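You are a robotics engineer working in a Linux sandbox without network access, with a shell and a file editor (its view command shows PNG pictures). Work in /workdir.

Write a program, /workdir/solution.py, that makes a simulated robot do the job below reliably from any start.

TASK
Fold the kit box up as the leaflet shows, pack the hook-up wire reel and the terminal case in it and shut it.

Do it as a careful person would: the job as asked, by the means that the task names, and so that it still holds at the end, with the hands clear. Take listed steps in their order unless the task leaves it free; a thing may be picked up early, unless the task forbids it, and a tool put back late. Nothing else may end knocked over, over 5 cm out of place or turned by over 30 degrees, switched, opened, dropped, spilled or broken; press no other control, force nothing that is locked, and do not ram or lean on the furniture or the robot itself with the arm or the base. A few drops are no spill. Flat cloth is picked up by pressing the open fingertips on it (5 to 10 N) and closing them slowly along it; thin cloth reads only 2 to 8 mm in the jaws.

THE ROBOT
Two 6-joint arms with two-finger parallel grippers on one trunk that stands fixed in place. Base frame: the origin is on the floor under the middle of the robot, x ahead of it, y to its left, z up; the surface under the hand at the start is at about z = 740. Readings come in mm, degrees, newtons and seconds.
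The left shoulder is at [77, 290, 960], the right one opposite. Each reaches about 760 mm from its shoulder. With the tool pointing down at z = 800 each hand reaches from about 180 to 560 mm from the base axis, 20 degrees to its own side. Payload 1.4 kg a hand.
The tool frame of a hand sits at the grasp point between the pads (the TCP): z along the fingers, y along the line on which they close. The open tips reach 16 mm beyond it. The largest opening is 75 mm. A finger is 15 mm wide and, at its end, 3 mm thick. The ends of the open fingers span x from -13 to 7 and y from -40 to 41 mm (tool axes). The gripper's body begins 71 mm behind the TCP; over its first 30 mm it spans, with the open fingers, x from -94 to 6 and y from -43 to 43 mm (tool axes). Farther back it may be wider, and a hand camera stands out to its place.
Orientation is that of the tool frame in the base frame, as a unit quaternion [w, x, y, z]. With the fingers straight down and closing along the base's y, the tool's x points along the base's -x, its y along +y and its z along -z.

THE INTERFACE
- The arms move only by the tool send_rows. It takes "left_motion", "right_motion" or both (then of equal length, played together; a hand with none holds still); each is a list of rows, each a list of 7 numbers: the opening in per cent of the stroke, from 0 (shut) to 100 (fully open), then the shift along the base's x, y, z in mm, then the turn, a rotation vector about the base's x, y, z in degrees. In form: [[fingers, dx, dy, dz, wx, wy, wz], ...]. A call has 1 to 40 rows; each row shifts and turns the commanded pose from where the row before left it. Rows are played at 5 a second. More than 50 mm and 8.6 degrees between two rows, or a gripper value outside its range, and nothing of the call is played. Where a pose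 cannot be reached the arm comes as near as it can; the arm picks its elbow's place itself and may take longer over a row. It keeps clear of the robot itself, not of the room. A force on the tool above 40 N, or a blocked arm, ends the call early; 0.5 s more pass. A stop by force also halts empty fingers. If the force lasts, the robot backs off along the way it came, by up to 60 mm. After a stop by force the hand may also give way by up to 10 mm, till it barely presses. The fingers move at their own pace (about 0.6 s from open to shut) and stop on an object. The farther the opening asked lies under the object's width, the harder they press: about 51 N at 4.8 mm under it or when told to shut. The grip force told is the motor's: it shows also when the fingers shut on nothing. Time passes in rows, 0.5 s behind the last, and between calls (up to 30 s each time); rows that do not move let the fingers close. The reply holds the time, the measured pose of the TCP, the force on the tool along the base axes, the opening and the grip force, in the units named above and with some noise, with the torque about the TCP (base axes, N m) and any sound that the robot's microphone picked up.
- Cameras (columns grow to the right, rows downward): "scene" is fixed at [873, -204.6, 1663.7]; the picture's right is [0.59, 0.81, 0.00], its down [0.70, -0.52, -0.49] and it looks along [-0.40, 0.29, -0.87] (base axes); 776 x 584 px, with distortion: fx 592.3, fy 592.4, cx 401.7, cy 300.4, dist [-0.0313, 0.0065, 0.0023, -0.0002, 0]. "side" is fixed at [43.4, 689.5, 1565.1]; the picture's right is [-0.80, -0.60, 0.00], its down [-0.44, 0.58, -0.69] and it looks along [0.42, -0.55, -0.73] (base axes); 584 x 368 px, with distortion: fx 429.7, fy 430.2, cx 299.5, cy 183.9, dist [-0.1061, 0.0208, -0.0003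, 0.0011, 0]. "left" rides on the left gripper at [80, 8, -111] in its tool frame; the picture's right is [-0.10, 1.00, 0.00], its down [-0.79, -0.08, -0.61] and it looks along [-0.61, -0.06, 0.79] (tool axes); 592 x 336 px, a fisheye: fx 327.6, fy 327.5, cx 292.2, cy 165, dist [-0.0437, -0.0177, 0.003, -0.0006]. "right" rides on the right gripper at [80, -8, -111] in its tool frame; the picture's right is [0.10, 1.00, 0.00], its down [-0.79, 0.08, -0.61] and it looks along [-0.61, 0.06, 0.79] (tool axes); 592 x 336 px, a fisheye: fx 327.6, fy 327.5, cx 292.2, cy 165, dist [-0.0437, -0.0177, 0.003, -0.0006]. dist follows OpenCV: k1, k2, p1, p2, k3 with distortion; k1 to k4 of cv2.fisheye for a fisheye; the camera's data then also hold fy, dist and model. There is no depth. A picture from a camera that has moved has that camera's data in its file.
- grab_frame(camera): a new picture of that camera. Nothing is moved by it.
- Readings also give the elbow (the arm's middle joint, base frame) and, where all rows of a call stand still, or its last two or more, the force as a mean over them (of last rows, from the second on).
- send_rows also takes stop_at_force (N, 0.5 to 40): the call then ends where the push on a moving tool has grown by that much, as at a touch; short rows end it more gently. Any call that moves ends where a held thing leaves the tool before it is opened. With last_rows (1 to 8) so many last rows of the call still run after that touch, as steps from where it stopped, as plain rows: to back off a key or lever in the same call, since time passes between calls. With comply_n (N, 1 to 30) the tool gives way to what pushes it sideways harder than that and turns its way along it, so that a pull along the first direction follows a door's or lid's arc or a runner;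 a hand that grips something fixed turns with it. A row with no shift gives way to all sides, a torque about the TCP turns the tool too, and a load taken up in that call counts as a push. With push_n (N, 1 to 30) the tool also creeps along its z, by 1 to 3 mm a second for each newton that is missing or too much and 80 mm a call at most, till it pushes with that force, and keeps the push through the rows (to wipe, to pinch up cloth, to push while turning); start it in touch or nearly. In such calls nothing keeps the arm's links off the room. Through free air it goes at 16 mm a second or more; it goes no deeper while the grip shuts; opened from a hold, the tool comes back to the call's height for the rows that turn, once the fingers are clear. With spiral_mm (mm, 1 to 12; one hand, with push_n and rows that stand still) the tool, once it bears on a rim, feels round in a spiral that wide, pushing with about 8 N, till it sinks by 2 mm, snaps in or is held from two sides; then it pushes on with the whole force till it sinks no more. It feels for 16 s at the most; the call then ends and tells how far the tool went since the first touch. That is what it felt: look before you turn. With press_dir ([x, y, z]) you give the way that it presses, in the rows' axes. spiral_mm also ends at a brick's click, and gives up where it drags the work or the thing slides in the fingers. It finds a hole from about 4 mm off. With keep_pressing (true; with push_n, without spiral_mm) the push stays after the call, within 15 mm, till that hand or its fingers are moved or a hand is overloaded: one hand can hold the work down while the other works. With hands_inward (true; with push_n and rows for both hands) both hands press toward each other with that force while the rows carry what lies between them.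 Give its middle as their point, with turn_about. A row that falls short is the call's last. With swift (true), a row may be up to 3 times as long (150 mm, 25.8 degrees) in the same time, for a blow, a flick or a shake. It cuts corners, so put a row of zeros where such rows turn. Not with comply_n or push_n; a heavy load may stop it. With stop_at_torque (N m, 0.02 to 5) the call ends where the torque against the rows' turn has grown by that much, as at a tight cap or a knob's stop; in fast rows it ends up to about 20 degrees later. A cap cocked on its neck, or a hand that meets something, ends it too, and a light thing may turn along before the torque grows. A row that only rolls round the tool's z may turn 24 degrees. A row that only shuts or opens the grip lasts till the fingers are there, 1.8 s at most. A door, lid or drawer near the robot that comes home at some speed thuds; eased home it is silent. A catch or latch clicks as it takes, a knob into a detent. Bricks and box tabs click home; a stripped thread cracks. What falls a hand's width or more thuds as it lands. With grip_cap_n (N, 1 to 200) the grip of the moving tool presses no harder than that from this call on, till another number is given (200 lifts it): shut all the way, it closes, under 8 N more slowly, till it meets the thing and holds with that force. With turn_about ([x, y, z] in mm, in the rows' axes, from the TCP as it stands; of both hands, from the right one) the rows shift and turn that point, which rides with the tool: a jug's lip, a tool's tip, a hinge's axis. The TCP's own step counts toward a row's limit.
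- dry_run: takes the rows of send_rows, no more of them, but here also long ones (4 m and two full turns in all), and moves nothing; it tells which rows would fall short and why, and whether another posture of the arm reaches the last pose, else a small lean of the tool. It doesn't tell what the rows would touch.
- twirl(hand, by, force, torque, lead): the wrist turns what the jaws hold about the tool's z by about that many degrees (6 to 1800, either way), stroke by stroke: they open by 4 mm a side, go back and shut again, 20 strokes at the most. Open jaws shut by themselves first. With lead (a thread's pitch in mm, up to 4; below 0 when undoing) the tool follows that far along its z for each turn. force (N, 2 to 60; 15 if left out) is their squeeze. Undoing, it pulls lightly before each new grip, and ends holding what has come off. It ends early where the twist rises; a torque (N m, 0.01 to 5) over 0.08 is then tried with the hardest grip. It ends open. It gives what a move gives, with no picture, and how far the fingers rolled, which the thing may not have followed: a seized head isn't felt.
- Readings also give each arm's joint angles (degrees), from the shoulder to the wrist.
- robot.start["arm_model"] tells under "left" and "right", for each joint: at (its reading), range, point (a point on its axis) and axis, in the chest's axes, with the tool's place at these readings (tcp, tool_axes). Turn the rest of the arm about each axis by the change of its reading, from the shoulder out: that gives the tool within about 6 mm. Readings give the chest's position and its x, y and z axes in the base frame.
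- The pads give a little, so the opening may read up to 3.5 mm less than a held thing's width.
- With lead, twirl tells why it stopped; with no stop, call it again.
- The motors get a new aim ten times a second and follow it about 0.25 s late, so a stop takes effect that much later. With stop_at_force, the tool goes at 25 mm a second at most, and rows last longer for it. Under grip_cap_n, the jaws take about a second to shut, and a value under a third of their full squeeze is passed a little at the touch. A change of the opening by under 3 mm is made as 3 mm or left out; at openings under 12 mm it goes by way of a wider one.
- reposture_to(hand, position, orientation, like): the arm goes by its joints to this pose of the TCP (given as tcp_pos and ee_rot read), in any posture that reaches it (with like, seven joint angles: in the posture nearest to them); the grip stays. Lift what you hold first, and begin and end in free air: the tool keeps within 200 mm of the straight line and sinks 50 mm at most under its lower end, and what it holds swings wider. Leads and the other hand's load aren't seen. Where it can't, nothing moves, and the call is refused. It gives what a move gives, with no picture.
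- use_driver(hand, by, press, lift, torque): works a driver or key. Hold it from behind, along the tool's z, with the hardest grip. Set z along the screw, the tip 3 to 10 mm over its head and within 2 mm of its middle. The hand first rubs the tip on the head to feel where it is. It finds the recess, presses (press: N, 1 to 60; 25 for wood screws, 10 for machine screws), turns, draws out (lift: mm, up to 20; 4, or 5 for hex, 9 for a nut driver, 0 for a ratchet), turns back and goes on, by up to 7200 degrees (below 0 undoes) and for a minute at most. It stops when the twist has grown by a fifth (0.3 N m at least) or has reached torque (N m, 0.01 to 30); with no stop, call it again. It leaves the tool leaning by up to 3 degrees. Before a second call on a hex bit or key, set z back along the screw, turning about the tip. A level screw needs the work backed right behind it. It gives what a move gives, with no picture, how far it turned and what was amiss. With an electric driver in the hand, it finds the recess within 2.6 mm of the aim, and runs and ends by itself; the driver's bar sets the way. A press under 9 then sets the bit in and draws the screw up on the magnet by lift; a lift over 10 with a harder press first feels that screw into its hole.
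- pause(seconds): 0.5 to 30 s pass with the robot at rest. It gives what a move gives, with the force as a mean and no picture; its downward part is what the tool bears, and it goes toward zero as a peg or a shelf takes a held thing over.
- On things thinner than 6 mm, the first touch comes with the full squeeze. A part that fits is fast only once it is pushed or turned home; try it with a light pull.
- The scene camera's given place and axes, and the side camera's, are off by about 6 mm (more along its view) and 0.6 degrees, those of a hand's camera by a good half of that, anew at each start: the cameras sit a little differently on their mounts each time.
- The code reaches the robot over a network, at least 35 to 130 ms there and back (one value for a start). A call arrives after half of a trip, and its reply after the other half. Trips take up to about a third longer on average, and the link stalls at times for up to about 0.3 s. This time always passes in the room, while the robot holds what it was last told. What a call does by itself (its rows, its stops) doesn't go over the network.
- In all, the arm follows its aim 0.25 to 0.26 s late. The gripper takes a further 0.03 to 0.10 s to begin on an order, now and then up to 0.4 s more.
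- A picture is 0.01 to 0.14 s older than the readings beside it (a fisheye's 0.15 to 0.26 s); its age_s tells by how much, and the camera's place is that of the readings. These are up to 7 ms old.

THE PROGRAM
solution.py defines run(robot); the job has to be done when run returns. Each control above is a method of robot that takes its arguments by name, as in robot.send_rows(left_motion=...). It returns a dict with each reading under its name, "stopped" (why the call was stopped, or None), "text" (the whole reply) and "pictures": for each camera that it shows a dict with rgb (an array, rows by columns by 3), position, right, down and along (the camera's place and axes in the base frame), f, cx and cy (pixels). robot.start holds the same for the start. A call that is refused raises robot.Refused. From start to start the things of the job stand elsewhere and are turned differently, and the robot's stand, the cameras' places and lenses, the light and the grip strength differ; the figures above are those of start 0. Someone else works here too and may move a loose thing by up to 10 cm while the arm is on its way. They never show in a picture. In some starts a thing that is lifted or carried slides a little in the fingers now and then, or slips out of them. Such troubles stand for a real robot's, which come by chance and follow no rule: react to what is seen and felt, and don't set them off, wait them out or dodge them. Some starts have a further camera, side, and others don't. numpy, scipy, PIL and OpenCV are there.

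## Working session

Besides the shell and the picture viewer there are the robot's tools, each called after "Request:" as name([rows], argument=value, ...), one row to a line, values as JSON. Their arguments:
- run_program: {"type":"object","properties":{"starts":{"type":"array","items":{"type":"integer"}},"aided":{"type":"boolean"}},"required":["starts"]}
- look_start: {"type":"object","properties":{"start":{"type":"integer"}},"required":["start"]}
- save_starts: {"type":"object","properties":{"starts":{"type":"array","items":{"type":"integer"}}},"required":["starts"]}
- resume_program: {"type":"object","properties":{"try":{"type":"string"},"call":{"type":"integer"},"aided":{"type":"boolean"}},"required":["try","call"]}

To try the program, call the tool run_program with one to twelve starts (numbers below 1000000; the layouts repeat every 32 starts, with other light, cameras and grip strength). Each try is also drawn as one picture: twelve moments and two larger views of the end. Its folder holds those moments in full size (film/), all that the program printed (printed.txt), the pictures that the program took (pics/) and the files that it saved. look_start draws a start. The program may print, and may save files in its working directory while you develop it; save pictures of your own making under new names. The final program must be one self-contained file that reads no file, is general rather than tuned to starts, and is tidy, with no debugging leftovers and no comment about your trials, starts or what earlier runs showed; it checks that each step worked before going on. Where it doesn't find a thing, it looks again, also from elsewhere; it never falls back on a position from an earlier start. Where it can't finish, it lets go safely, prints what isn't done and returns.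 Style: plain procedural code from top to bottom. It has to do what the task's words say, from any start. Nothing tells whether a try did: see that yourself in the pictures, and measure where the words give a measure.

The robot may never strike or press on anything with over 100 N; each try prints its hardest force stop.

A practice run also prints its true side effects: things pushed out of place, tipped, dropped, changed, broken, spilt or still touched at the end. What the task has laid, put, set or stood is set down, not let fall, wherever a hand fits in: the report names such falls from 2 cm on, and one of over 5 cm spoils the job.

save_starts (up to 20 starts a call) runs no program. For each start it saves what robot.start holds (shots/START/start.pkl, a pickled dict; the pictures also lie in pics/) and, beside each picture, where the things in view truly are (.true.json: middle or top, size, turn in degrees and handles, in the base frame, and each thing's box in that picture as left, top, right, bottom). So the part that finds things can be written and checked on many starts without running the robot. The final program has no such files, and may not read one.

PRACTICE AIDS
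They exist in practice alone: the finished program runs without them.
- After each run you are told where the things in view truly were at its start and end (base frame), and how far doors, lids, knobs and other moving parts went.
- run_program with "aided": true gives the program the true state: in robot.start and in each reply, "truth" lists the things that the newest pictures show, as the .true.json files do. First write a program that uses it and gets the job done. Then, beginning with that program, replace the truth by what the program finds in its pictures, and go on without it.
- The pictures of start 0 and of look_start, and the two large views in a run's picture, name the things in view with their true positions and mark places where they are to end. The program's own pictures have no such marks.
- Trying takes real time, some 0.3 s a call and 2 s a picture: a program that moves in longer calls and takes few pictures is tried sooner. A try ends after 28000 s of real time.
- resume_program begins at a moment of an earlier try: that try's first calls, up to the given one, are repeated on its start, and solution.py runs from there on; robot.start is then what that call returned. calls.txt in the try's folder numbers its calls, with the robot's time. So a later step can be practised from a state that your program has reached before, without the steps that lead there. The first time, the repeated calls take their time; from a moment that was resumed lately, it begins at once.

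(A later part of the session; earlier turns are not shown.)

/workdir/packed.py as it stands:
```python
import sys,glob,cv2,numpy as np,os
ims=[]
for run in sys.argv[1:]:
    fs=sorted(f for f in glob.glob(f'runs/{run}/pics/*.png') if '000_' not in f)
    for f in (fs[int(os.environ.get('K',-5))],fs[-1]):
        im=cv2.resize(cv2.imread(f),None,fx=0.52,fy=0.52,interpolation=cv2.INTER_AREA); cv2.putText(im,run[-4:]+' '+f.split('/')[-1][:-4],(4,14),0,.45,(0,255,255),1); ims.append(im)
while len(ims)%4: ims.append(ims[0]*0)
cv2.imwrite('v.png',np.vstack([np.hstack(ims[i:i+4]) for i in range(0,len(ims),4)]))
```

View /workdir/v.png

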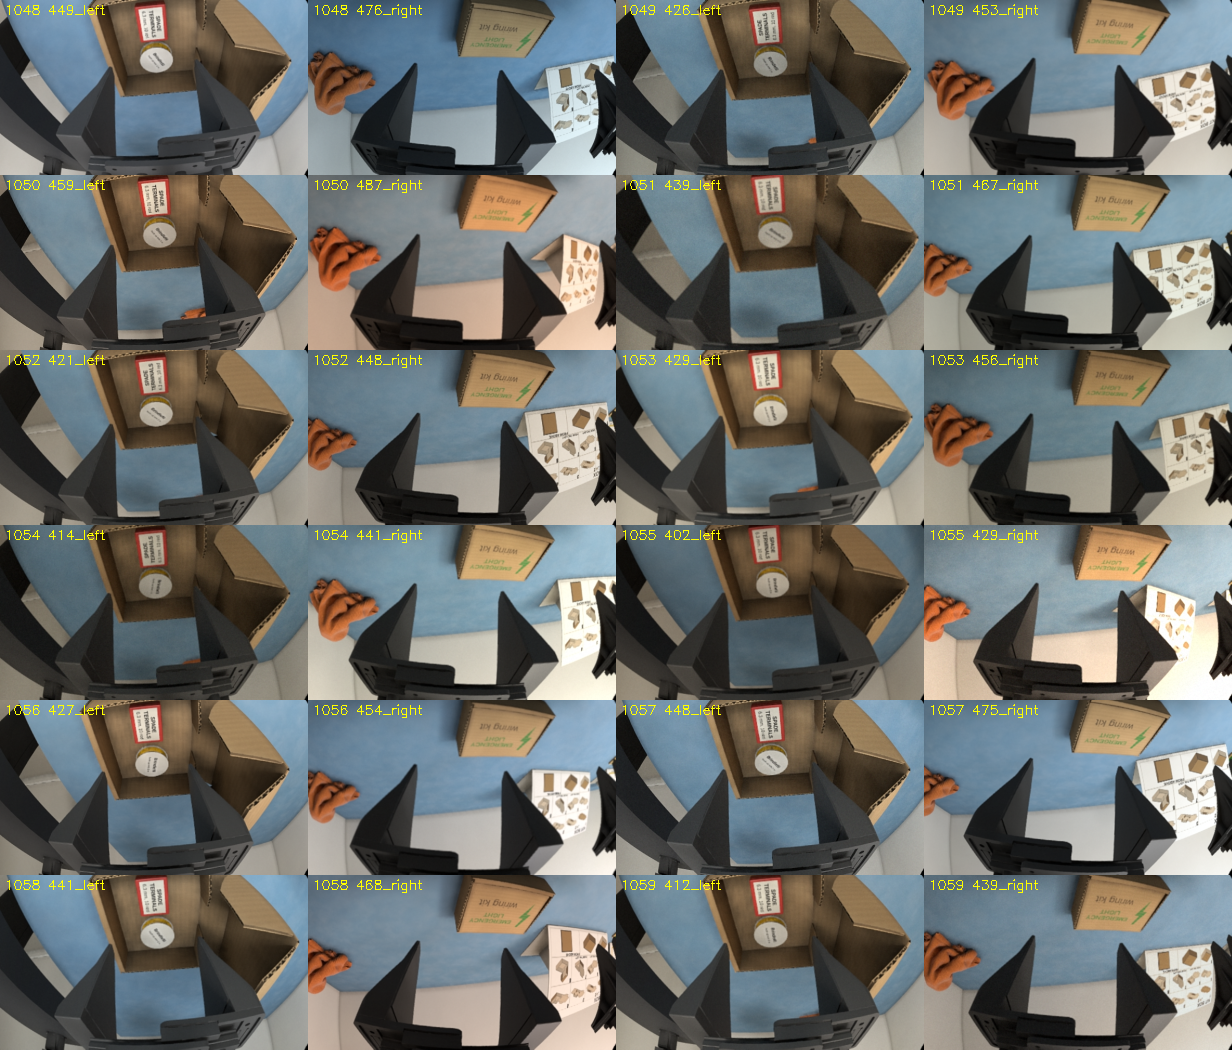

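Request:
run_program(starts=[1060,1061,1062,1063,1064,1065,1066,1067])

```text
start 1060: the program ran to its end; ended at 846 s after 413 calls; force stops 0; side effects: none; picture: runs/092_start1060/film.png
truly, at the start (base frame, mm): kit box middle [457.0, -38.0, 741.0], turned -107.0 degrees; hook-up wire reel middle [452.0, -239.0, 749.0], turned -101.0 degrees; kit box inside top [458.0, -38.0, 743.0], turned -107.0 degrees; terminal case middle [416.0, 273.0, 749.0], turned -70.0 degrees; kit box left front ear middle [399.0, 90.0, 741.0], turned to -0.0 degrees (shut 90.0, open 0.0); kit box inner wall middle [318.0, 5.0, 741.0], turned to 0.0 degrees (shut 90.0, open 0.0); kit box wall top middle [344.0, -3.0, 741.0], turned to -0.0 degrees (shut 90.0, open 0.0); kit box left side middle [488.0, 63.0, 741.0], turned to -0.0 degrees (shut 90.0, open 0.0); kit box front wall middle [370.0, -11.0, 741.0], turned to -0.0 degrees (shut 90.0, open 0.0); kit box left back ear middle [574.0, 37.0, 741.0], turned to 0.0 degrees (shut 90.0, open 0.0); kit box right front ear middle [338.0, -112.0, 741.0], turned to -0.0 degrees (shut 90.0, open 0.0); kit box back wall middle [544.0, -64.0, 741.0], turned to -0.0 degrees (shut 90.0, open 0.0); kit box right side middle [426.0, -139.0, 741.0], turned to -0.0 degrees (shut 90.0, open 0.0); kit box left lid wing middle [656.0, 0.0, 741.0], turned to 0.0 degrees (shut 90.0, open 0.0); kit box right back ear middle [512.0, -165.0, 741.0], turned to 0.0 degrees (shut 90.0, open 0.0); kit box lid middle [625.0, -89.0, 741.0], turned to -0.0 degrees (shut 90.0, open 0.0)
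truly, at the end (base frame, mm): kit box middle [393.0, -9.0, 741.0], turned -94.0 degrees; hook-up wire reel middle [394.0, -43.0, 752.0], turned -62.0 degrees; kit box inside top [394.0, -9.0, 743.0], turned -94.0 degrees; terminal case middle [396.0, 24.0, 752.0], turned -94.0 degrees; kit box right side middle [387.0, -90.0, 766.0], turned to 89.7 degrees (shut 90.0, open 0.0); kit box right lid wing middle [393.0, -84.0, 769.0], turned to 95.7 degrees (shut 90.0, open 0.0); kit box right front ear middle [326.0, -57.0, 766.0], turned to 89.6 degrees (shut 90.0, open 0.0); kit box left front ear middle [333.0, 48.0, 766.0], turned to 89.6 degrees (shut 90.0, open 0.0); kit box left side middle [398.0, 73.0, 766.0], turned to 89.7 degrees (shut 90.0, open 0.0); kit box left lid wing middle [403.0, 66.0, 769.0], turned to 95.9 degrees (shut 90.0, open 0.0); kit box wall top middle [329.0, -5.0, 790.0], turned to 88.7 degrees (shut 90.0, open 0.0); kit box right back ear middle [452.0, -68.0, 766.0], turned to 89.4 degrees (shut 90.0, open 0.0); kit box front wall middle [326.0, -4.0, 766.0], turned to 89.4 degrees (shut 90.0, open 0.0); kit box inner wall middle [333.0, -5.0, 766.0], turned to 90.4 degrees (shut 90.0, open 0.0); kit box lid flap middle [338.0, -5.0, 765.0], turned to 84.9 degrees (shut 90.0, open 0.0); kit box lid middle [400.0, -9.0, 787.0], turned to 94.8 degrees (shut 90.0, open 0.0)
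truly, parts that move: kit box left front ear turns from 90 (shut) to 0 (open) degrees: -0 at the start, -19.4 to 152.3 on the way, 89.6 at the end; kit box inner wall turns from 90 (shut) to 0 (open) degrees: 0 at the start, 0 to 102.6 on the way, 90.4 at the end; kit box wall top turns from 90 (shut) to 0 (open) degrees: -0 at the start, -0 to 97.1 on the way, 88.7 at the end; kit box left side turns from 90 (shut) to 0 (open) degrees: -0 at the start, -0 to 143.1 on the way, 89.7 at the end; kit box front wall turns from 90 (shut) to 0 (open) degrees: -0 at the start, -0 to 91.4 on the way, 89.4 at the end; kit box left back ear turns from 90 (shut) to 0 (open) degrees: 0 at the start, -19.4 to 150.1 on the way, 89.4 at the end; kit box right front ear turns from 90 (shut) to 0 (open) degrees: -0 at the start, -20.3 to 147.6 on the way, 89.6 at the end; kit box back wall turns from 90 (shut) to 0 (open) degrees: -0 at the start, -1.8 to 90.5 on the way, 87.5 at the end
The box is folded, packed and shut.

start 1061: the program ran to its end; ended at 788 s after 376 calls; force stops 0; side effects: none; picture: runs/092_start1061/film.png
truly, at the start (base frame, mm): kit box middle [433.0, 45.0, 741.0], turned -103.0 degrees; hook-up wire reel middle [353.0, -129.0, 749.0], turned -95.0 degrees; kit box inside top [434.0, 45.0, 743.0], turned -103.0 degrees; terminal case middle [318.0, 270.0, 749.0], turned -81.0 degrees; kit box left front ear middle [366.0, 169.0, 741.0], turned to -0.0 degrees (shut 90.0, open 0.0); kit box left side middle [456.0, 148.0, 741.0], turned to -0.0 degrees (shut 90.0, open 0.0); kit box wall top middle [317.0, 71.0, 741.0], turned to -0.0 degrees (shut 90.0, open 0.0); kit box front wall middle [344.0, 65.0, 741.0],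 turned to -0.0 degrees (shut 90.0, open 0.0); kit box inner wall middle [291.0, 78.0, 741.0], turned to 0.0 degrees (shut 90.0, open 0.0); kit box right front ear middle [319.0, -37.0, 741.0], turned to -0.0 degrees (shut 90.0, open 0.0); kit box left back ear middle [544.0, 128.0, 741.0], turned to 0.0 degrees (shut 90.0, open 0.0); kit box right side middle [409.0, -58.0, 741.0], turned to -0.0 degrees (shut 90.0, open 0.0); kit box back wall middle [521.0, 25.0, 741.0], turned to -0.0 degrees (shut 90.0, open 0.0); kit box right back ear middle [497.0, -78.0, 741.0], turned to 0.0 degrees (shut 90.0, open 0.0); kit box left lid wing middle [628.0, 97.0, 741.0], turned to 0.0 degrees (shut 90.0, open 0.0); kit box lid middle [604.0, 6.0, 741.0], turned to -0.0 degrees (shut 90.0, open 0.0)
truly, at the end (base frame, mm): kit box middle [399.0, -16.0, 741.0], turned -93.0 degrees; hook-up wire reel middle [398.0, -49.0, 752.0], turned -94.0 degrees; kit box inside top [401.0, -16.0, 743.0], turned -93.0 degrees; terminal case middle [399.0, 21.0, 752.0], turned -93.0 degrees; kit box right side middle [395.0, -98.0, 766.0], turned to 89.8 degrees (shut 90.0, open 0.0); kit box right lid wing middle [400.0, -91.0, 768.0], turned to 96.4 degrees (shut 90.0, open 0.0); kit box right front ear middle [333.0, -65.0, 766.0], turned to 89.6 degrees (shut 90.0, open 0.0); kit box left side middle [403.0, 65.0, 766.0], turned to 90.6 degrees (shut 90.0, open 0.0); kit box left front ear middle [338.0, 39.0, 765.0], turned to 89.6 degrees (shut 90.0, open 0.0); kit box left lid wing middle [408.0, 59.0, 768.0], turned to 94.0 degrees (shut 90.0, open 0.0); kit box wall top middle [335.0, -13.0, 790.0], turned to 88.1 degrees (shut 90.0, open 0.0); kit box right back ear middle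 [459.0, -74.0, 766.0], turned to 89.5 degrees (shut 90.0, open 0.0); kit box front wall middle [332.0, -13.0, 766.0], turned to 89.4 degrees (shut 90.0, open 0.0); kit box inner wall middle [339.0, -13.0, 766.0], turned to 91.0 degrees (shut 90.0, open 0.0); kit box lid flap middle [344.0, -13.0, 763.0], turned to 84.2 degrees (shut 90.0, open 0.0); kit box lid middle [406.0, -16.0, 786.0], turned to 95.5 degrees (shut 90.0, open 0.0)
truly, parts that move: kit box left front ear turns from 90 (shut) to 0 (open) degrees: -0 at the start, -17.3 to 150.5 on the way, 89.6 at the end; kit box left side turns from 90 (shut) to 0 (open) degrees: -0 at the start, -0 to 142.4 on the way, 90.6 at the end; kit box wall top turns from 90 (shut) to 0 (open) degrees: -0 at the start, -0 to 97.7 on the way, 88.1 at the end; kit box front wall turns from 90 (shut) to 0 (open) degrees: -0 at the start, -0 to 91.3 on the way, 89.4 at the end; kit box inner wall turns from 90 (shut) to 0 (open) degrees: 0 at the start, 0 to 109.7 on the way, 91 at the end; kit box right front ear turns from 90 (shut) to 0 (open) degrees: -0 at the start, -18.6 to 148.7 on the way, 89.6 at the end; kit box left back ear turns from 90 (shut) to 0 (open) degrees: 0 at the start, -17.2 to 150.9 on the way, 89.5 at the end; kit box right side turns from 90 (shut) to 0 (open) degrees: -0 at the start, -0 to 142.8 on the way, 89.8 at the end
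The box is folded, packed and shut.

start 1062: the program ran to its end; ended at 878 s after 429 calls; force stops 0; side effects: none; picture: runs/092_start1062/film.png
truly, at the start (base frame, mm): kit box middle [322.0, -133.0, 741.0], turned -95.0 degrees; hook-up wire reel middle [344.0, -319.0, 749.0], turned -84.0 degrees; kit box inside top [324.0, -133.0, 743.0], turned -95.0 degrees; terminal case middle [335.0, 183.0, 749.0], turned -63.0 degrees; kit box left front ear middle [240.0, -19.0, 741.0], turned to -0.0 degrees (shut 90.0, open 0.0); kit box left side middle [332.0, -27.0, 741.0], turned to -0.0 degrees (shut 90.0, open 0.0); kit box right side middle [313.0, -238.0, 741.0], turned to -0.0 degrees (shut 90.0, open 0.0); kit box right front ear middle [221.0, -230.0, 741.0], turned to -0.0 degrees (shut 90.0, open 0.0); kit box left back ear middle [421.0, -36.0, 741.0], turned to 0.0 degrees (shut 90.0, open 0.0); kit box front wall middle [232.0, -125.0, 741.0], turned to -0.0 degrees (shut 90.0, open 0.0); kit box right back ear middle [403.0, -246.0, 741.0], turned to 0.0 degrees (shut 90.0, open 0.0); kit box wall top middle [205.0, -122.0, 741.0], turned to -0.0 degrees (shut 90.0, open 0.0); kit box inner wall middle [178.0, -120.0, 741.0], turned to 0.0 degrees (shut 90.0, open 0.0); kit box back wall middle [413.0, -141.0, 741.0], turned to -0.0 degrees (shut 90.0, open 0.0); kit box right lid wing middle [492.0, -243.0, 741.0], turned to 0.0 degrees (shut 90.0, open 0.0); kit box left lid wing middle [509.0, -54.0, 741.0], turned to 0.0 degrees (shut 90.0, open 0.0)
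truly, at the end (base frame, mm): kit box middle [400.0, -17.0, 741.0], turned -96.0 degrees; hook-up wire reel middle [397.0, -52.0, 752.0], turned -49.0 degrees; kit box inside top [402.0, -17.0, 743.0], turned -96.0 degrees; terminal case middle [404.0, 15.0, 752.0], turned -96.0 degrees; kit box right side middle [391.0, -98.0, 766.0], turned to 89.8 degrees (shut 90.0, open 0.0); kit box right lid wing middle [397.0, -92.0, 768.0], turned to 96.5 degrees (shut 90.0, open 0.0); kit box right front ear middle [332.0, -62.0, 766.0], turned to 89.6 degrees (shut 90.0, open 0.0); kit box left front ear middle [343.0, 42.0, 765.0], turned to 89.6 degrees (shut 90.0, open 0.0); kit box left side middle [410.0, 64.0, 766.0], turned to 90.6 degrees (shut 90.0, open 0.0); kit box left lid wing middle [414.0, 58.0, 768.0], turned to 95.1 degrees (shut 90.0, open 0.0); kit box wall top middle [337.0, -10.0, 790.0], turned to 88.8 degrees (shut 90.0, open 0.0); kit box right back ear middle [457.0, -78.0, 766.0], turned to 89.5 degrees (shut 90.0, open 0.0); kit box front wall middle [334.0, -9.0, 766.0], turned to 89.4 degrees (shut 90.0, open 0.0); kit box inner wall middle [341.0, -10.0, 766.0], turned to 90.4 degrees (shut 90.0, open 0.0); kit box lid middle [407.0, -18.0, 786.0], turned to 95.5 degrees (shut 90.0, open 0.0); kit box lid flap middle [346.0, -11.0, 763.0], turned to 84.2 degrees (shut 90.0, open 0.0)
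truly, parts that move: kit box left front ear turns from 90 (shut) to 0 (open) degrees: -0 at the start, -14.8 to 149.1 on the way, 89.6 at the end; kit box left side turns from 90 (shut) to 0 (open) degrees: -0 at the start, -0 to 141.6 on the way, 90.6 at the end; kit box right side turns from 90 (shut) to 0 (open) degrees: -0 at the start, -0 to 142.3 on the way, 89.8 at the end; kit box right front ear turns from 90 (shut) to 0 (open) degrees: -0 at the start, -17 to 150.5 on the way, 89.6 at the end; kit box left back ear turns from 90 (shut) to 0 (open) degrees: 0 at the start, -14.7 to 149.4 on the way, 89.5 at the end; kit box front wall turns from 90 (shut) to 0 (open) degrees: -0 at the start, -0 to 91.5 on the way, 89.4 at the end; kit box right back ear turns from 90 (shut) to 0 (open) degrees: 0 at the start, -17 to 150.6 on the way, 89.5 at the end; kit box wall top turns from 90 (shut) to 0 (open) degrees: -0 at the start, -0 to 97.3 on the way, 88.8 at the end
Setback in trying to roll the front wall over the ears and lock it: the finger has lost the front wall.
The box is folded, packed and shut.

start 1063: the program ran to its end; ended at 850 s after 424 calls; force stops 0; side effects: none; picture: runs/092_start1063/film.png
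truly, at the start (base frame, mm): kit box middle [488.0, -53.0, 741.0], turned -115.0 degrees; hook-up wire reel middle [367.0, -246.0, 749.0], turned -107.0 degrees; kit box inside top [490.0, -54.0, 743.0], turned -115.0 degrees; terminal case middle [396.0, 218.0, 749.0], turned -96.0 degrees; kit box right front ear middle [360.0, -110.0, 741.0], turned to -0.0 degrees (shut 90.0, open 0.0); kit box right side middle [444.0, -149.0, 741.0], turned to -0.0 degrees (shut 90.0, open 0.0); kit box inner wall middle [356.0, 8.0, 741.0], turned to 0.0 degrees (shut 90.0, open 0.0); kit box wall top middle [381.0, -4.0, 741.0], turned to -0.0 degrees (shut 90.0, open 0.0); kit box front wall middle [406.0, -15.0, 741.0], turned to -0.0 degrees (shut 90.0, open 0.0); kit box left front ear middle [448.0, 81.0, 741.0], turned to -0.0 degrees (shut 90.0, open 0.0); kit box right back ear middle [526.0, -187.0, 741.0], turned to 0.0 degrees (shut 90.0, open 0.0); kit box left side middle [532.0, 43.0, 741.0], turned to -0.0 degrees (shut 90.0, open 0.0); kit box back wall middle [571.0, -91.0, 741.0], turned to -0.0 degrees (shut 90.0, open 0.0); kit box right lid wing middle [611.0, -214.0, 741.0], turned to 0.0 degrees (shut 90.0, open 0.0); kit box left back ear middle [614.0, 5.0, 741.0], turned to 0.0 degrees (shut 90.0, open 0.0); kit box lid middle [648.0, -127.0, 741.0], turned to -0.0 degrees (shut 90.0, open 0.0)
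truly, at the end (base frame, mm): kit box middle [404.0, -14.0, 741.0], turned -94.0 degrees; hook-up wire reel middle [403.0, -51.0, 752.0], turned -86.0 degrees; kit box inside top [406.0, -14.0, 743.0], turned -94.0 degrees; terminal case middle [408.0, 18.0, 752.0], turned -94.0 degrees; kit box right side middle [398.0, -95.0, 766.0], turned to 89.7 degrees (shut 90.0, open 0.0); kit box right lid wing middle [403.0, -89.0, 770.0], turned to 96.0 degrees (shut 90.0, open 0.0); kit box right front ear middle [337.0, -61.0, 766.0], turned to 89.6 degrees (shut 90.0, open 0.0); kit box left front ear middle [345.0, 43.0, 766.0], turned to 89.6 degrees (shut 90.0, open 0.0); kit box left side middle [410.0, 68.0, 766.0], turned to 89.7 degrees (shut 90.0, open 0.0); kit box left lid wing middle [414.0, 62.0, 770.0], turned to 93.2 degrees (shut 90.0, open 0.0); kit box wall top middle [341.0, -9.0, 790.0], turned to 89.4 degrees (shut 90.0, open 0.0); kit box right back ear middle [463.0, -73.0, 766.0], turned to 89.4 degrees (shut 90.0, open 0.0); kit box front wall middle [337.0, -9.0, 766.0], turned to 89.4 degrees (shut 90.0, open 0.0); kit box lid flap middle [349.0, -10.0, 767.0], turned to 86.0 degrees (shut 90.0, open 0.0); kit box inner wall middle [344.0, -10.0, 766.0], turned to 89.7 degrees (shut 90.0, open 0.0); kit box lid middle [411.0, -14.0, 788.0], turned to 93.7 degrees (shut 90.0, open 0.0)
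truly, parts that move: kit box right front ear turns from 90 (shut) to 0 (open) degrees: -0 at the start, -17.8 to 147.7 on the way, 89.6 at the end; kit box right side turns from 90 (shut) to 0 (open) degrees: -0 at the start, -0 to 142.5 on the way, 89.7 at the end; kit box inner wall turns from 90 (shut) to 0 (open) degrees: 0 at the start, 0 to 102.1 on the way, 89.7 at the end; kit box wall top turns from 90 (shut) to 0 (open) degrees: -0 at the start, -0 to 97.7 on the way, 89.4 at the end; kit box front wall turns from 90 (shut) to 0 (open) degrees: -0 at the start, -0 to 91.7 on the way, 89.4 at the end; kit box left front ear turns from 90 (shut) to 0 (open) degrees: -0 at the start, -16.6 to 149.2 on the way, 89.6 at the end; kit box right back ear turns from 90 (shut) to 0 (open) degrees: 0 at the start, -17.8 to 147.3 on the way, 89.4 at the end; kit box left side turns from 90 (shut) to 0 (open) degrees: -0 at the start, -0 to 142.1 on the way, 89.7 at the end
The box is folded, packed and shut.

start 1064: the program ran to its end; ended at 880 s after 429 calls; force stops 0; side effects: none; picture: runs/092_start1064/film.png
truly, at the start (base frame, mm): kit box middle [358.0, -81.0, 741.0], turned -85.0 degrees; hook-up wire reel middle [370.0, -334.0, 749.0], turned -76.0 degrees; kit box inside top [360.0, -81.0, 743.0], turned -85.0 degrees; terminal case middle [393.0, 171.0, 749.0], turned -74.0 degrees; kit box left side middle [349.0, 24.0, 741.0], turned to -0.0 degrees (shut 90.0, open 0.0); kit box right front ear middle [276.0, -194.0, 741.0], turned to -0.0 degrees (shut 90.0, open 0.0); kit box left front ear middle [257.0, 16.0, 741.0], turned to -0.0 degrees (shut 90.0, open 0.0); kit box right side middle [368.0, -186.0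, 741.0], turned to -0.0 degrees (shut 90.0, open 0.0); kit box left back ear middle [439.0, 32.0, 741.0], turned to 0.0 degrees (shut 90.0, open 0.0); kit box front wall middle [268.0, -89.0, 741.0], turned to -0.0 degrees (shut 90.0, open 0.0); kit box right back ear middle [458.0, -178.0, 741.0], turned to 0.0 degrees (shut 90.0, open 0.0); kit box wall top middle [241.0, -92.0, 741.0], turned to -0.0 degrees (shut 90.0, open 0.0); kit box inner wall middle [214.0, -94.0, 741.0], turned to -0.0 degrees (shut 90.0, open 0.0); kit box back wall middle [449.0, -73.0, 741.0], turned to -0.0 degrees (shut 90.0, open 0.0); kit box left lid wing middle [528.0, 29.0, 741.0], turned to 0.0 degrees (shut 90.0, open 0.0); kit box lid middle [534.0, -65.0, 741.0], turned to -0.0 degrees (shut 90.0, open 0.0)
truly, at the end (base frame, mm): kit box middle [403.0, -10.0, 741.0], turned -95.0 degrees; hook-up wire reel middle [401.0, -46.0, 752.0], turned -39.0 degrees; kit box inside top [405.0, -11.0, 743.0], turned -95.0 degrees; terminal case middle [409.0, 19.0, 752.0], turned -96.0 degrees; kit box right side middle [396.0, -92.0, 766.0], turned to 89.7 degrees (shut 90.0, open 0.0); kit box right lid wing middle [401.0, -86.0, 770.0], turned to 95.6 degrees (shut 90.0, open 0.0); kit box right front ear middle [335.0, -57.0, 766.0], turned to 89.6 degrees (shut 90.0, open 0.0); kit box left front ear middle [344.0, 47.0, 766.0], turned to 89.6 degrees (shut 90.0, open 0.0); kit box left side middle [410.0, 71.0, 766.0], turned to 89.7 degrees (shut 90.0, open 0.0); kit box left lid wing middle [414.0, 64.0, 770.0], turned to 96.4 degrees (shut 90.0, open 0.0); kit box wall top middle [340.0, -5.0, 790.0], turned to 88.3 degrees (shut 90.0, open 0.0); kit box right back ear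 middle [461.0, -70.0, 766.0], turned to 89.4 degrees (shut 90.0, open 0.0); kit box front wall middle [336.0, -5.0, 766.0], turned to 89.4 degrees (shut 90.0, open 0.0); kit box inner wall middle [344.0, -5.0, 766.0], turned to 90.8 degrees (shut 90.0, open 0.0); kit box lid flap middle [348.0, -6.0, 766.0], turned to 85.5 degrees (shut 90.0, open 0.0); kit box lid middle [410.0, -11.0, 788.0], turned to 94.2 degrees (shut 90.0, open 0.0)
truly, parts that move: kit box left side turns from 90 (shut) to 0 (open) degrees: -0 at the start, -0 to 142.6 on the way, 89.7 at the end; kit box right front ear turns from 90 (shut) to 0 (open) degrees: -0 at the start, -14.3 to 149.5 on the way, 89.6 at the end; kit box left front ear turns from 90 (shut) to 0 (open) degrees: -0 at the start, -18 to 152.5 on the way, 89.6 at the end; kit box right side turns from 90 (shut) to 0 (open) degrees: -0 at the start, -0 to 141.4 on the way, 89.7 at the end; kit box left back ear turns from 90 (shut) to 0 (open) degrees: 0 at the start, -18 to 148.7 on the way, 89.4 at the end; kit box front wall turns from 90 (shut) to 0 (open) degrees: -0 at the start, -0 to 91.7 on the way, 89.4 at the end; kit box right back ear turns from 90 (shut) to 0 (open) degrees: 0 at the start, -14.3 to 148.3 on the way, 89.4 at the end; kit box wall top turns from 90 (shut) to 0 (open) degrees: -0 at the start, -0 to 98.1 on the way, 88.3 at the end
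Setback in trying to pack the reel: the hook-up wire reel isn't where it was.
The box is folded, packed and shut.

start 1065: the program ran to its end; ended at 847 s after 407 calls; force stops 0; side effects: none; picture: runs/092_start1065/film.png
truly, at the start (base frame, mm): kit box middle [466.0, 84.0, 741.0], turned -109.0 degrees; hook-up wire reel middle [392.0, -109.0, 749.0], turned -95.0 degrees; kit box inside top [468.0, 83.0, 743.0], turned -109.0 degrees; terminal case middle [397.0, 383.0, 749.0], turned -88.0 degrees; kit box inner wall middle [329.0, 132.0, 741.0], turned to 0.0 degrees (shut 90.0, open 0.0); kit box left front ear middle [414.0, 214.0, 741.0], turned to -0.0 degrees (shut 90.0, open 0.0); kit box wall top middle [355.0, 123.0, 741.0], turned to -0.0 degrees (shut 90.0, open 0.0); kit box front wall middle [380.0, 114.0, 741.0], turned to -0.0 degrees (shut 90.0, open 0.0); kit box left side middle [501.0, 183.0, 741.0], turned to -0.0 degrees (shut 90.0, open 0.0); kit box right front ear middle [344.0, 15.0, 741.0], turned to -0.0 degrees (shut 90.0, open 0.0); kit box right side middle [431.0, -16.0, 741.0], turned to -0.0 degrees (shut 90.0, open 0.0); kit box left back ear middle [586.0, 153.0, 741.0], turned to 0.0 degrees (shut 90.0, open 0.0); kit box back wall middle [552.0, 53.0, 741.0], turned to -0.0 degrees (shut 90.0, open 0.0); kit box right back ear middle [516.0, -46.0, 741.0], turned to 0.0 degrees (shut 90.0, open 0.0); kit box left lid wing middle [666.0, 114.0, 741.0], turned to 0.0 degrees (shut 90.0, open 0.0); orange workshop t-shirt middle [659.0, -388.0, 776.0], its own corners (two of the hem, then the upper outer ends) [[664.0, -308.0, 742.0], [682.0, -384.0, 741.0], [561.0, -405.0, 741.0], [732.0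, -328.0, 743.0]], the middle of its top edge [607.0, -479.0, 742.0], 17% lying open
truly, at the end (base frame, mm): kit box middle [400.0, -4.0, 741.0], turned -96.0 degrees; hook-up wire reel middle [396.0, -39.0, 752.0], turned -97.0 degrees; kit box inside top [402.0, -4.0, 743.0], turned -96.0 degrees; terminal case middle [405.0, 29.0, 752.0], turned -97.0 degrees; kit box right side middle [391.0, -85.0, 766.0], turned to 89.7 degrees (shut 90.0, open 0.0); kit box right lid wing middle [397.0, -79.0, 769.0], turned to 96.7 degrees (shut 90.0, open 0.0); kit box left front ear middle [343.0, 55.0, 766.0], turned to 89.6 degrees (shut 90.0, open 0.0); kit box right front ear middle [332.0, -49.0, 766.0], turned to 89.6 degrees (shut 90.0, open 0.0); kit box left side middle [409.0, 77.0, 766.0], turned to 89.7 degrees (shut 90.0, open 0.0); kit box left lid wing middle [414.0, 70.0, 769.0], turned to 95.0 degrees (shut 90.0, open 0.0); kit box wall top middle [337.0, 3.0, 790.0], turned to 88.4 degrees (shut 90.0, open 0.0); kit box front wall middle [334.0, 3.0, 766.0], turned to 89.4 degrees (shut 90.0, open 0.0); kit box inner wall middle [341.0, 2.0, 766.0], turned to 90.8 degrees (shut 90.0, open 0.0); kit box lid flap middle [346.0, 2.0, 765.0], turned to 84.8 degrees (shut 90.0, open 0.0); kit box lid middle [407.0, -5.0, 787.0], turned to 94.9 degrees (shut 90.0, open 0.0); kit box left back ear middle [470.0, 43.0, 766.0], turned to 89.4 degrees (shut 90.0, open 0.0)
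truly, parts that move: kit box inner wall turns from 90 (shut) to 0 (open) degrees: 0 at the start, 0 to 107.6 on the way, 90.8 at the end; kit box left front ear turns from 90 (shut) to 0 (open) degrees: -0 at the start, -17.2 to 149.1 on the way, 89.6 at the end; kit box wall top turns from 90 (shut) to 0 (open) degrees: -0 at the start, -0 to 96.5 on the way, 88.4 at the end; kit box front wall turns from 90 (shut) to 0 (open) degrees: -0 at the start, -0 to 91.5 on the way, 89.4 at the end; kit box left side turns from 90 (shut) to 0 (open) degrees: -0 at the start, -0 to 142.3 on the way, 89.7 at the end; kit box right front ear turns from 90 (shut) to 0 (open) degrees: -0 at the start, -19.1 to 146.7 on the way, 89.6 at the end; kit box right side turns from 90 (shut) to 0 (open) degrees: -0 at the start, -0 to 143 on the way, 89.7 at the end; kit box left back ear turns from 90 (shut) to 0 (open) degrees: 0 at the start, -17.1 to 149.6 on the way, 89.4 at the end
The box is folded, packed and shut.

start 1066: the program ran to its end; ended at 847 s after 420 calls; force stops 0; side effects: none; picture: runs/092_start1066/film.png
truly, at the start (base frame, mm): kit box middle [432.0, 89.0, 741.0], turned -55.0 degrees; hook-up wire reel middle [287.0, -124.0, 749.0], turned -93.0 degrees; kit box inside top [433.0, 90.0, 743.0], turned -55.0 degrees; terminal case middle [299.0, 383.0, 749.0], turned -73.0 degrees; kit box inner wall middle [313.0, 6.0, 741.0], turned to 0.0 degrees (shut 90.0, open 0.0); kit box wall top middle [335.0, 21.0, 741.0], turned to -0.0 degrees (shut 90.0, open 0.0); kit box front wall middle [358.0, 37.0, 741.0], turned to -0.0 degrees (shut 90.0, open 0.0); kit box left side middle [371.0, 176.0, 741.0], turned to -0.0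 degrees (shut 90.0, open 0.0); kit box left back ear middle [445.0, 228.0, 741.0], turned to 0.0 degrees (shut 90.0, open 0.0); kit box right front ear middle [417.0, -50.0, 741.0], turned to -0.0 degrees (shut 90.0, open 0.0); kit box left front ear middle [296.0, 123.0, 741.0], turned to -0.0 degrees (shut 90.0, open 0.0); kit box left lid wing middle [524.0, 270.0, 741.0], turned to 0.0 degrees (shut 90.0, open 0.0); kit box back wall middle [506.0, 142.0, 741.0], turned to -0.0 degrees (shut 90.0, open 0.0); kit box right side middle [493.0, 3.0, 741.0], turned to -0.0 degrees (shut 90.0, open 0.0); kit box lid middle [576.0, 191.0, 741.0], turned to -0.0 degrees (shut 90.0, open 0.0); kit box lid flap middle [642.0, 237.0, 741.0], turned to 0.0 degrees (shut 90.0, open 0.0)
truly, at the end (base frame, mm): kit box middle [404.0, 1.0, 741.0], turned -94.0 degrees; kit box inside top [406.0, 0.0, 743.0], turned -94.0 degrees; terminal case middle [407.0, 38.0, 752.0], turned -94.0 degrees; kit box right side middle [400.0, -81.0, 766.0], turned to 89.7 degrees (shut 90.0, open 0.0); kit box right lid wing middle [405.0, -75.0, 770.0], turned to 96.0 degrees (shut 90.0, open 0.0); kit box left front ear middle [344.0, 57.0, 766.0], turned to 89.6 degrees (shut 90.0, open 0.0); kit box left side middle [409.0, 82.0, 766.0], turned to 90.0 degrees (shut 90.0, open 0.0); kit box right front ear middle [338.0, -48.0, 766.0], turned to 89.6 degrees (shut 90.0, open 0.0); kit box left lid wing middle [414.0, 75.0, 770.0], turned to 96.9 degrees (shut 90.0, open 0.0); orange workshop t-shirt middle [559.0, -388.0, 776.0], its own corners (two of the hem, then the upper outer ends) [[564.0, -308.0, 742.0], [582.0, -384.0, 741.0], [461.0, -405.0, 741.0], [632.0, -328.0, 743.0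]], the middle of its top edge [507.0, -479.0, 742.0], 17% lying open; kit box wall top middle [341.0, 4.0, 790.0], turned to 88.6 degrees (shut 90.0, open 0.0); kit box front wall middle [338.0, 5.0, 766.0], turned to 89.4 degrees (shut 90.0, open 0.0); kit box inner wall middle [345.0, 4.0, 766.0], turned to 90.6 degrees (shut 90.0, open 0.0); kit box lid flap middle [349.0, 4.0, 766.0], turned to 85.6 degrees (shut 90.0, open 0.0); kit box lid middle [412.0, 0.0, 788.0], turned to 94.1 degrees (shut 90.0, open 0.0); kit box left back ear middle [471.0, 51.0, 765.0], turned to 89.4 degrees (shut 90.0, open 0.0)
truly, parts that move: kit box inner wall turns from 90 (shut) to 0 (open) degrees: 0 at the start, 0 to 106.7 on the way, 90.6 at the end; kit box wall top turns from 90 (shut) to 0 (open) degrees: -0 at the start, -0 to 97.6 on the way, 88.6 at the end; kit box front wall turns from 90 (shut) to 0 (open) degrees: -0 at the start, -0 to 91.6 on the way, 89.4 at the end; kit box left side turns from 90 (shut) to 0 (open) degrees: -0 at the start, -0 to 142.3 on the way, 90 at the end; kit box left back ear turns from 90 (shut) to 0 (open) degrees: 0 at the start, -17.2 to 148.4 on the way, 89.4 at the end; kit box right front ear turns from 90 (shut) to 0 (open) degrees: -0 at the start, -14.8 to 151.9 on the way, 89.6 at the end; kit box left front ear turns from 90 (shut) to 0 (open) degrees: -0 at the start, -17.2 to 147.3 on the way, 89.6 at the end; kit box left lid wing turns from 90 (shut) to 0 (open) degrees: 0 at the start, -0.9 to 167.6 on the way, 96.9 at the end
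The box is folded, packed and shut.

start 1067: the program ran to its end; ended at 807 s after 367 calls; force stops 0; side effects: none; picture: runs/092_start1067/film.png
truly, at the start (base frame, mm): kit box middle [335.0, -8.0, 741.0], turned -116.0 degrees; hook-up wire reel middle [314.0, -240.0, 749.0], turned -81.0 degrees; kit box inside top [337.0, -9.0, 743.0], turned -116.0 degrees; terminal case middle [296.0, 277.0, 749.0], turned -117.0 degrees; kit box right side middle [289.0, -104.0, 741.0], turned to -0.0 degrees (shut 90.0, open 0.0); kit box right back ear middle [371.0, -142.0, 741.0], turned to 0.0 degrees (shut 90.0, open 0.0); kit box left front ear middle [297.0, 127.0, 741.0], turned to -0.0 degrees (shut 90.0, open 0.0); kit box wall top middle [229.0, 43.0, 741.0], turned to -0.0 degrees (shut 90.0, open 0.0); kit box right front ear middle [206.0, -63.0, 741.0], turned to -0.0 degrees (shut 90.0, open 0.0); kit box front wall middle [253.0, 31.0, 741.0], turned to -0.0 degrees (shut 90.0, open 0.0); kit box inner wall middle [204.0, 54.0, 741.0], turned to 0.0 degrees (shut 90.0, open 0.0); kit box back wall middle [417.0, -48.0, 741.0], turned to -0.0 degrees (shut 90.0, open 0.0); kit box left side middle [381.0, 87.0, 741.0], turned to -0.0 degrees (shut 90.0, open 0.0); kit box right lid wing middle [456.0, -171.0, 741.0], turned to 0.0 degrees (shut 90.0, open 0.0); kit box lid middle [494.0, -85.0, 741.0], turned to -0.0 degrees (shut 90.0, open 0.0); kit box left back ear middle [462.0, 48.0, 741.0], turned to 0.0 degrees (shut 90.0, open 0.0)
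truly, at the end (base frame, mm): kit box middle [395.0, -11.0, 741.0], turned -92.0 degrees; hook-up wire reel middle [396.0, -50.0, 752.0], turned -60.0 degrees; kit box inside top [397.0, -11.0, 743.0], turned -92.0 degrees; terminal case middle [397.0, 24.0, 752.0], turned 88.0 degrees; kit box right side middle [393.0, -93.0, 766.0], turned to 89.7 degrees (shut 90.0, open 0.0); kit box right lid wing middle [398.0, -86.0, 770.0], turned to 96.4 degrees (shut 90.0, open 0.0); kit box right front ear middle [331.0, -62.0, 766.0], turned to 89.6 degrees (shut 90.0, open 0.0); kit box left side middle [397.0, 70.0, 766.0], turned to 89.6 degrees (shut 90.0, open 0.0); kit box left front ear middle [333.0, 43.0, 766.0], turned to 89.6 degrees (shut 90.0, open 0.0); kit box left lid wing middle [402.0, 65.0, 770.0], turned to 93.2 degrees (shut 90.0, open 0.0); kit box wall top middle [332.0, -10.0, 790.0], turned to 88.8 degrees (shut 90.0, open 0.0); kit box front wall middle [328.0, -9.0, 766.0], turned to 89.4 degrees (shut 90.0, open 0.0); kit box right back ear middle [457.0, -68.0, 766.0], turned to 89.4 degrees (shut 90.0, open 0.0); kit box inner wall middle [336.0, -10.0, 766.0], turned to 90.4 degrees (shut 90.0, open 0.0); kit box lid flap middle [340.0, -10.0, 767.0], turned to 85.8 degrees (shut 90.0, open 0.0); kit box lid middle [402.0, -11.0, 788.0], turned to 93.8 degrees (shut 90.0, open 0.0)
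truly, parts that move: kit box right side turns from 90 (shut) to 0 (open) degrees: -0 at the start, -0 to 143.8 on the way, 89.7 at the end; kit box right back ear turns from 90 (shut) to 0 (open) degrees: 0 at the start, -21.3 to 149.2 on the way, 89.4 at the end; kit box left front ear turns from 90 (shut) to 0 (open) degrees: -0 at the start, -16.9 to 152.6 on the way, 89.6 at the end; kit box wall top turns from 90 (shut) to 0 (open) degrees: -0 at the start, -0 to 97.6 on the way, 88.8 at the end; kit box right front ear turns from 90 (shut) to 0 (open) degrees: -0 at the start, -21.4 to 150.3 on the way, 89.6 at the end; kit box front wall turns from 90 (shut) to 0 (open) degrees: -0 at the start, -0 to 91.1 on the way, 89.4 at the end; kit box inner wall turns from 90 (shut) to 0 (open) degrees: 0 at the start, 0 to 107.2 on the way, 90.4 at the end; kit box back wall turns from 90 (shut) to 0 (open) degrees: -0 at the start, -0.8 to 90.5 on the way, 87.5 at the end
The box is folded, packed and shut.
```

```bash
cd /workdir && K=-7 python3 packed.py $(ls runs | grep ^092_) && cmp solution.py final.py && echo same && for r in runs/09[012]_*; do s=$(grep -h Setback $r/printed.txt); [ -n "$s" ] && echo "$r: $s"; done
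```

```text
same
runs/090_start1037: Setback in trying to fold up the left side: stopped in row 3 (left hand): the arm was blocked (hand on something outside); the commanded pose is now the measured one.
runs/090_start1039: Setback in trying to raise the back wall and the lid: the right hand has no hold of the card.
runs/090_start1041: Setback in trying to fold in the right back ear: the right back ear doesn't stay in.
runs/091_start1048: Setback in trying to raise the back wall and the lid: the right hand has no hold of the card.
runs/091_start1050: Setback in trying to pack the reel: stopped in row 5 (right hand): the held thing left the tool; the commanded pose is now the measured one.
runs/091_start1053: Setback in trying to pack the reel: stopped in row 5 (right hand): the held thing left the tool; the commanded pose is now the measured one.
runs/091_start1057: Setback in trying to roll the front wall over the ears and lock it: the finger has lost the front wall.
runs/092_start1062: Setback in trying to roll the front wall over the ears and lock it: the finger has lost the front wall.
runs/092_start1064: Setback in trying to pack the reel: the hook-up wire reel isn't where it was.
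```

View /workdir/v.png

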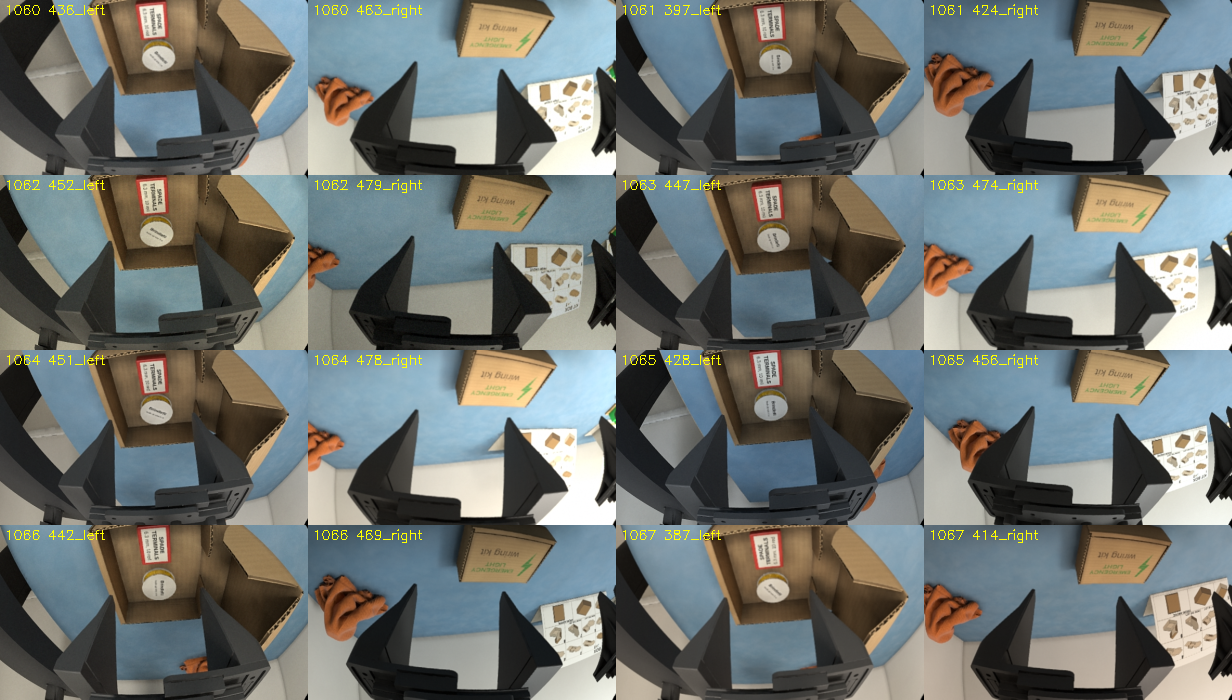

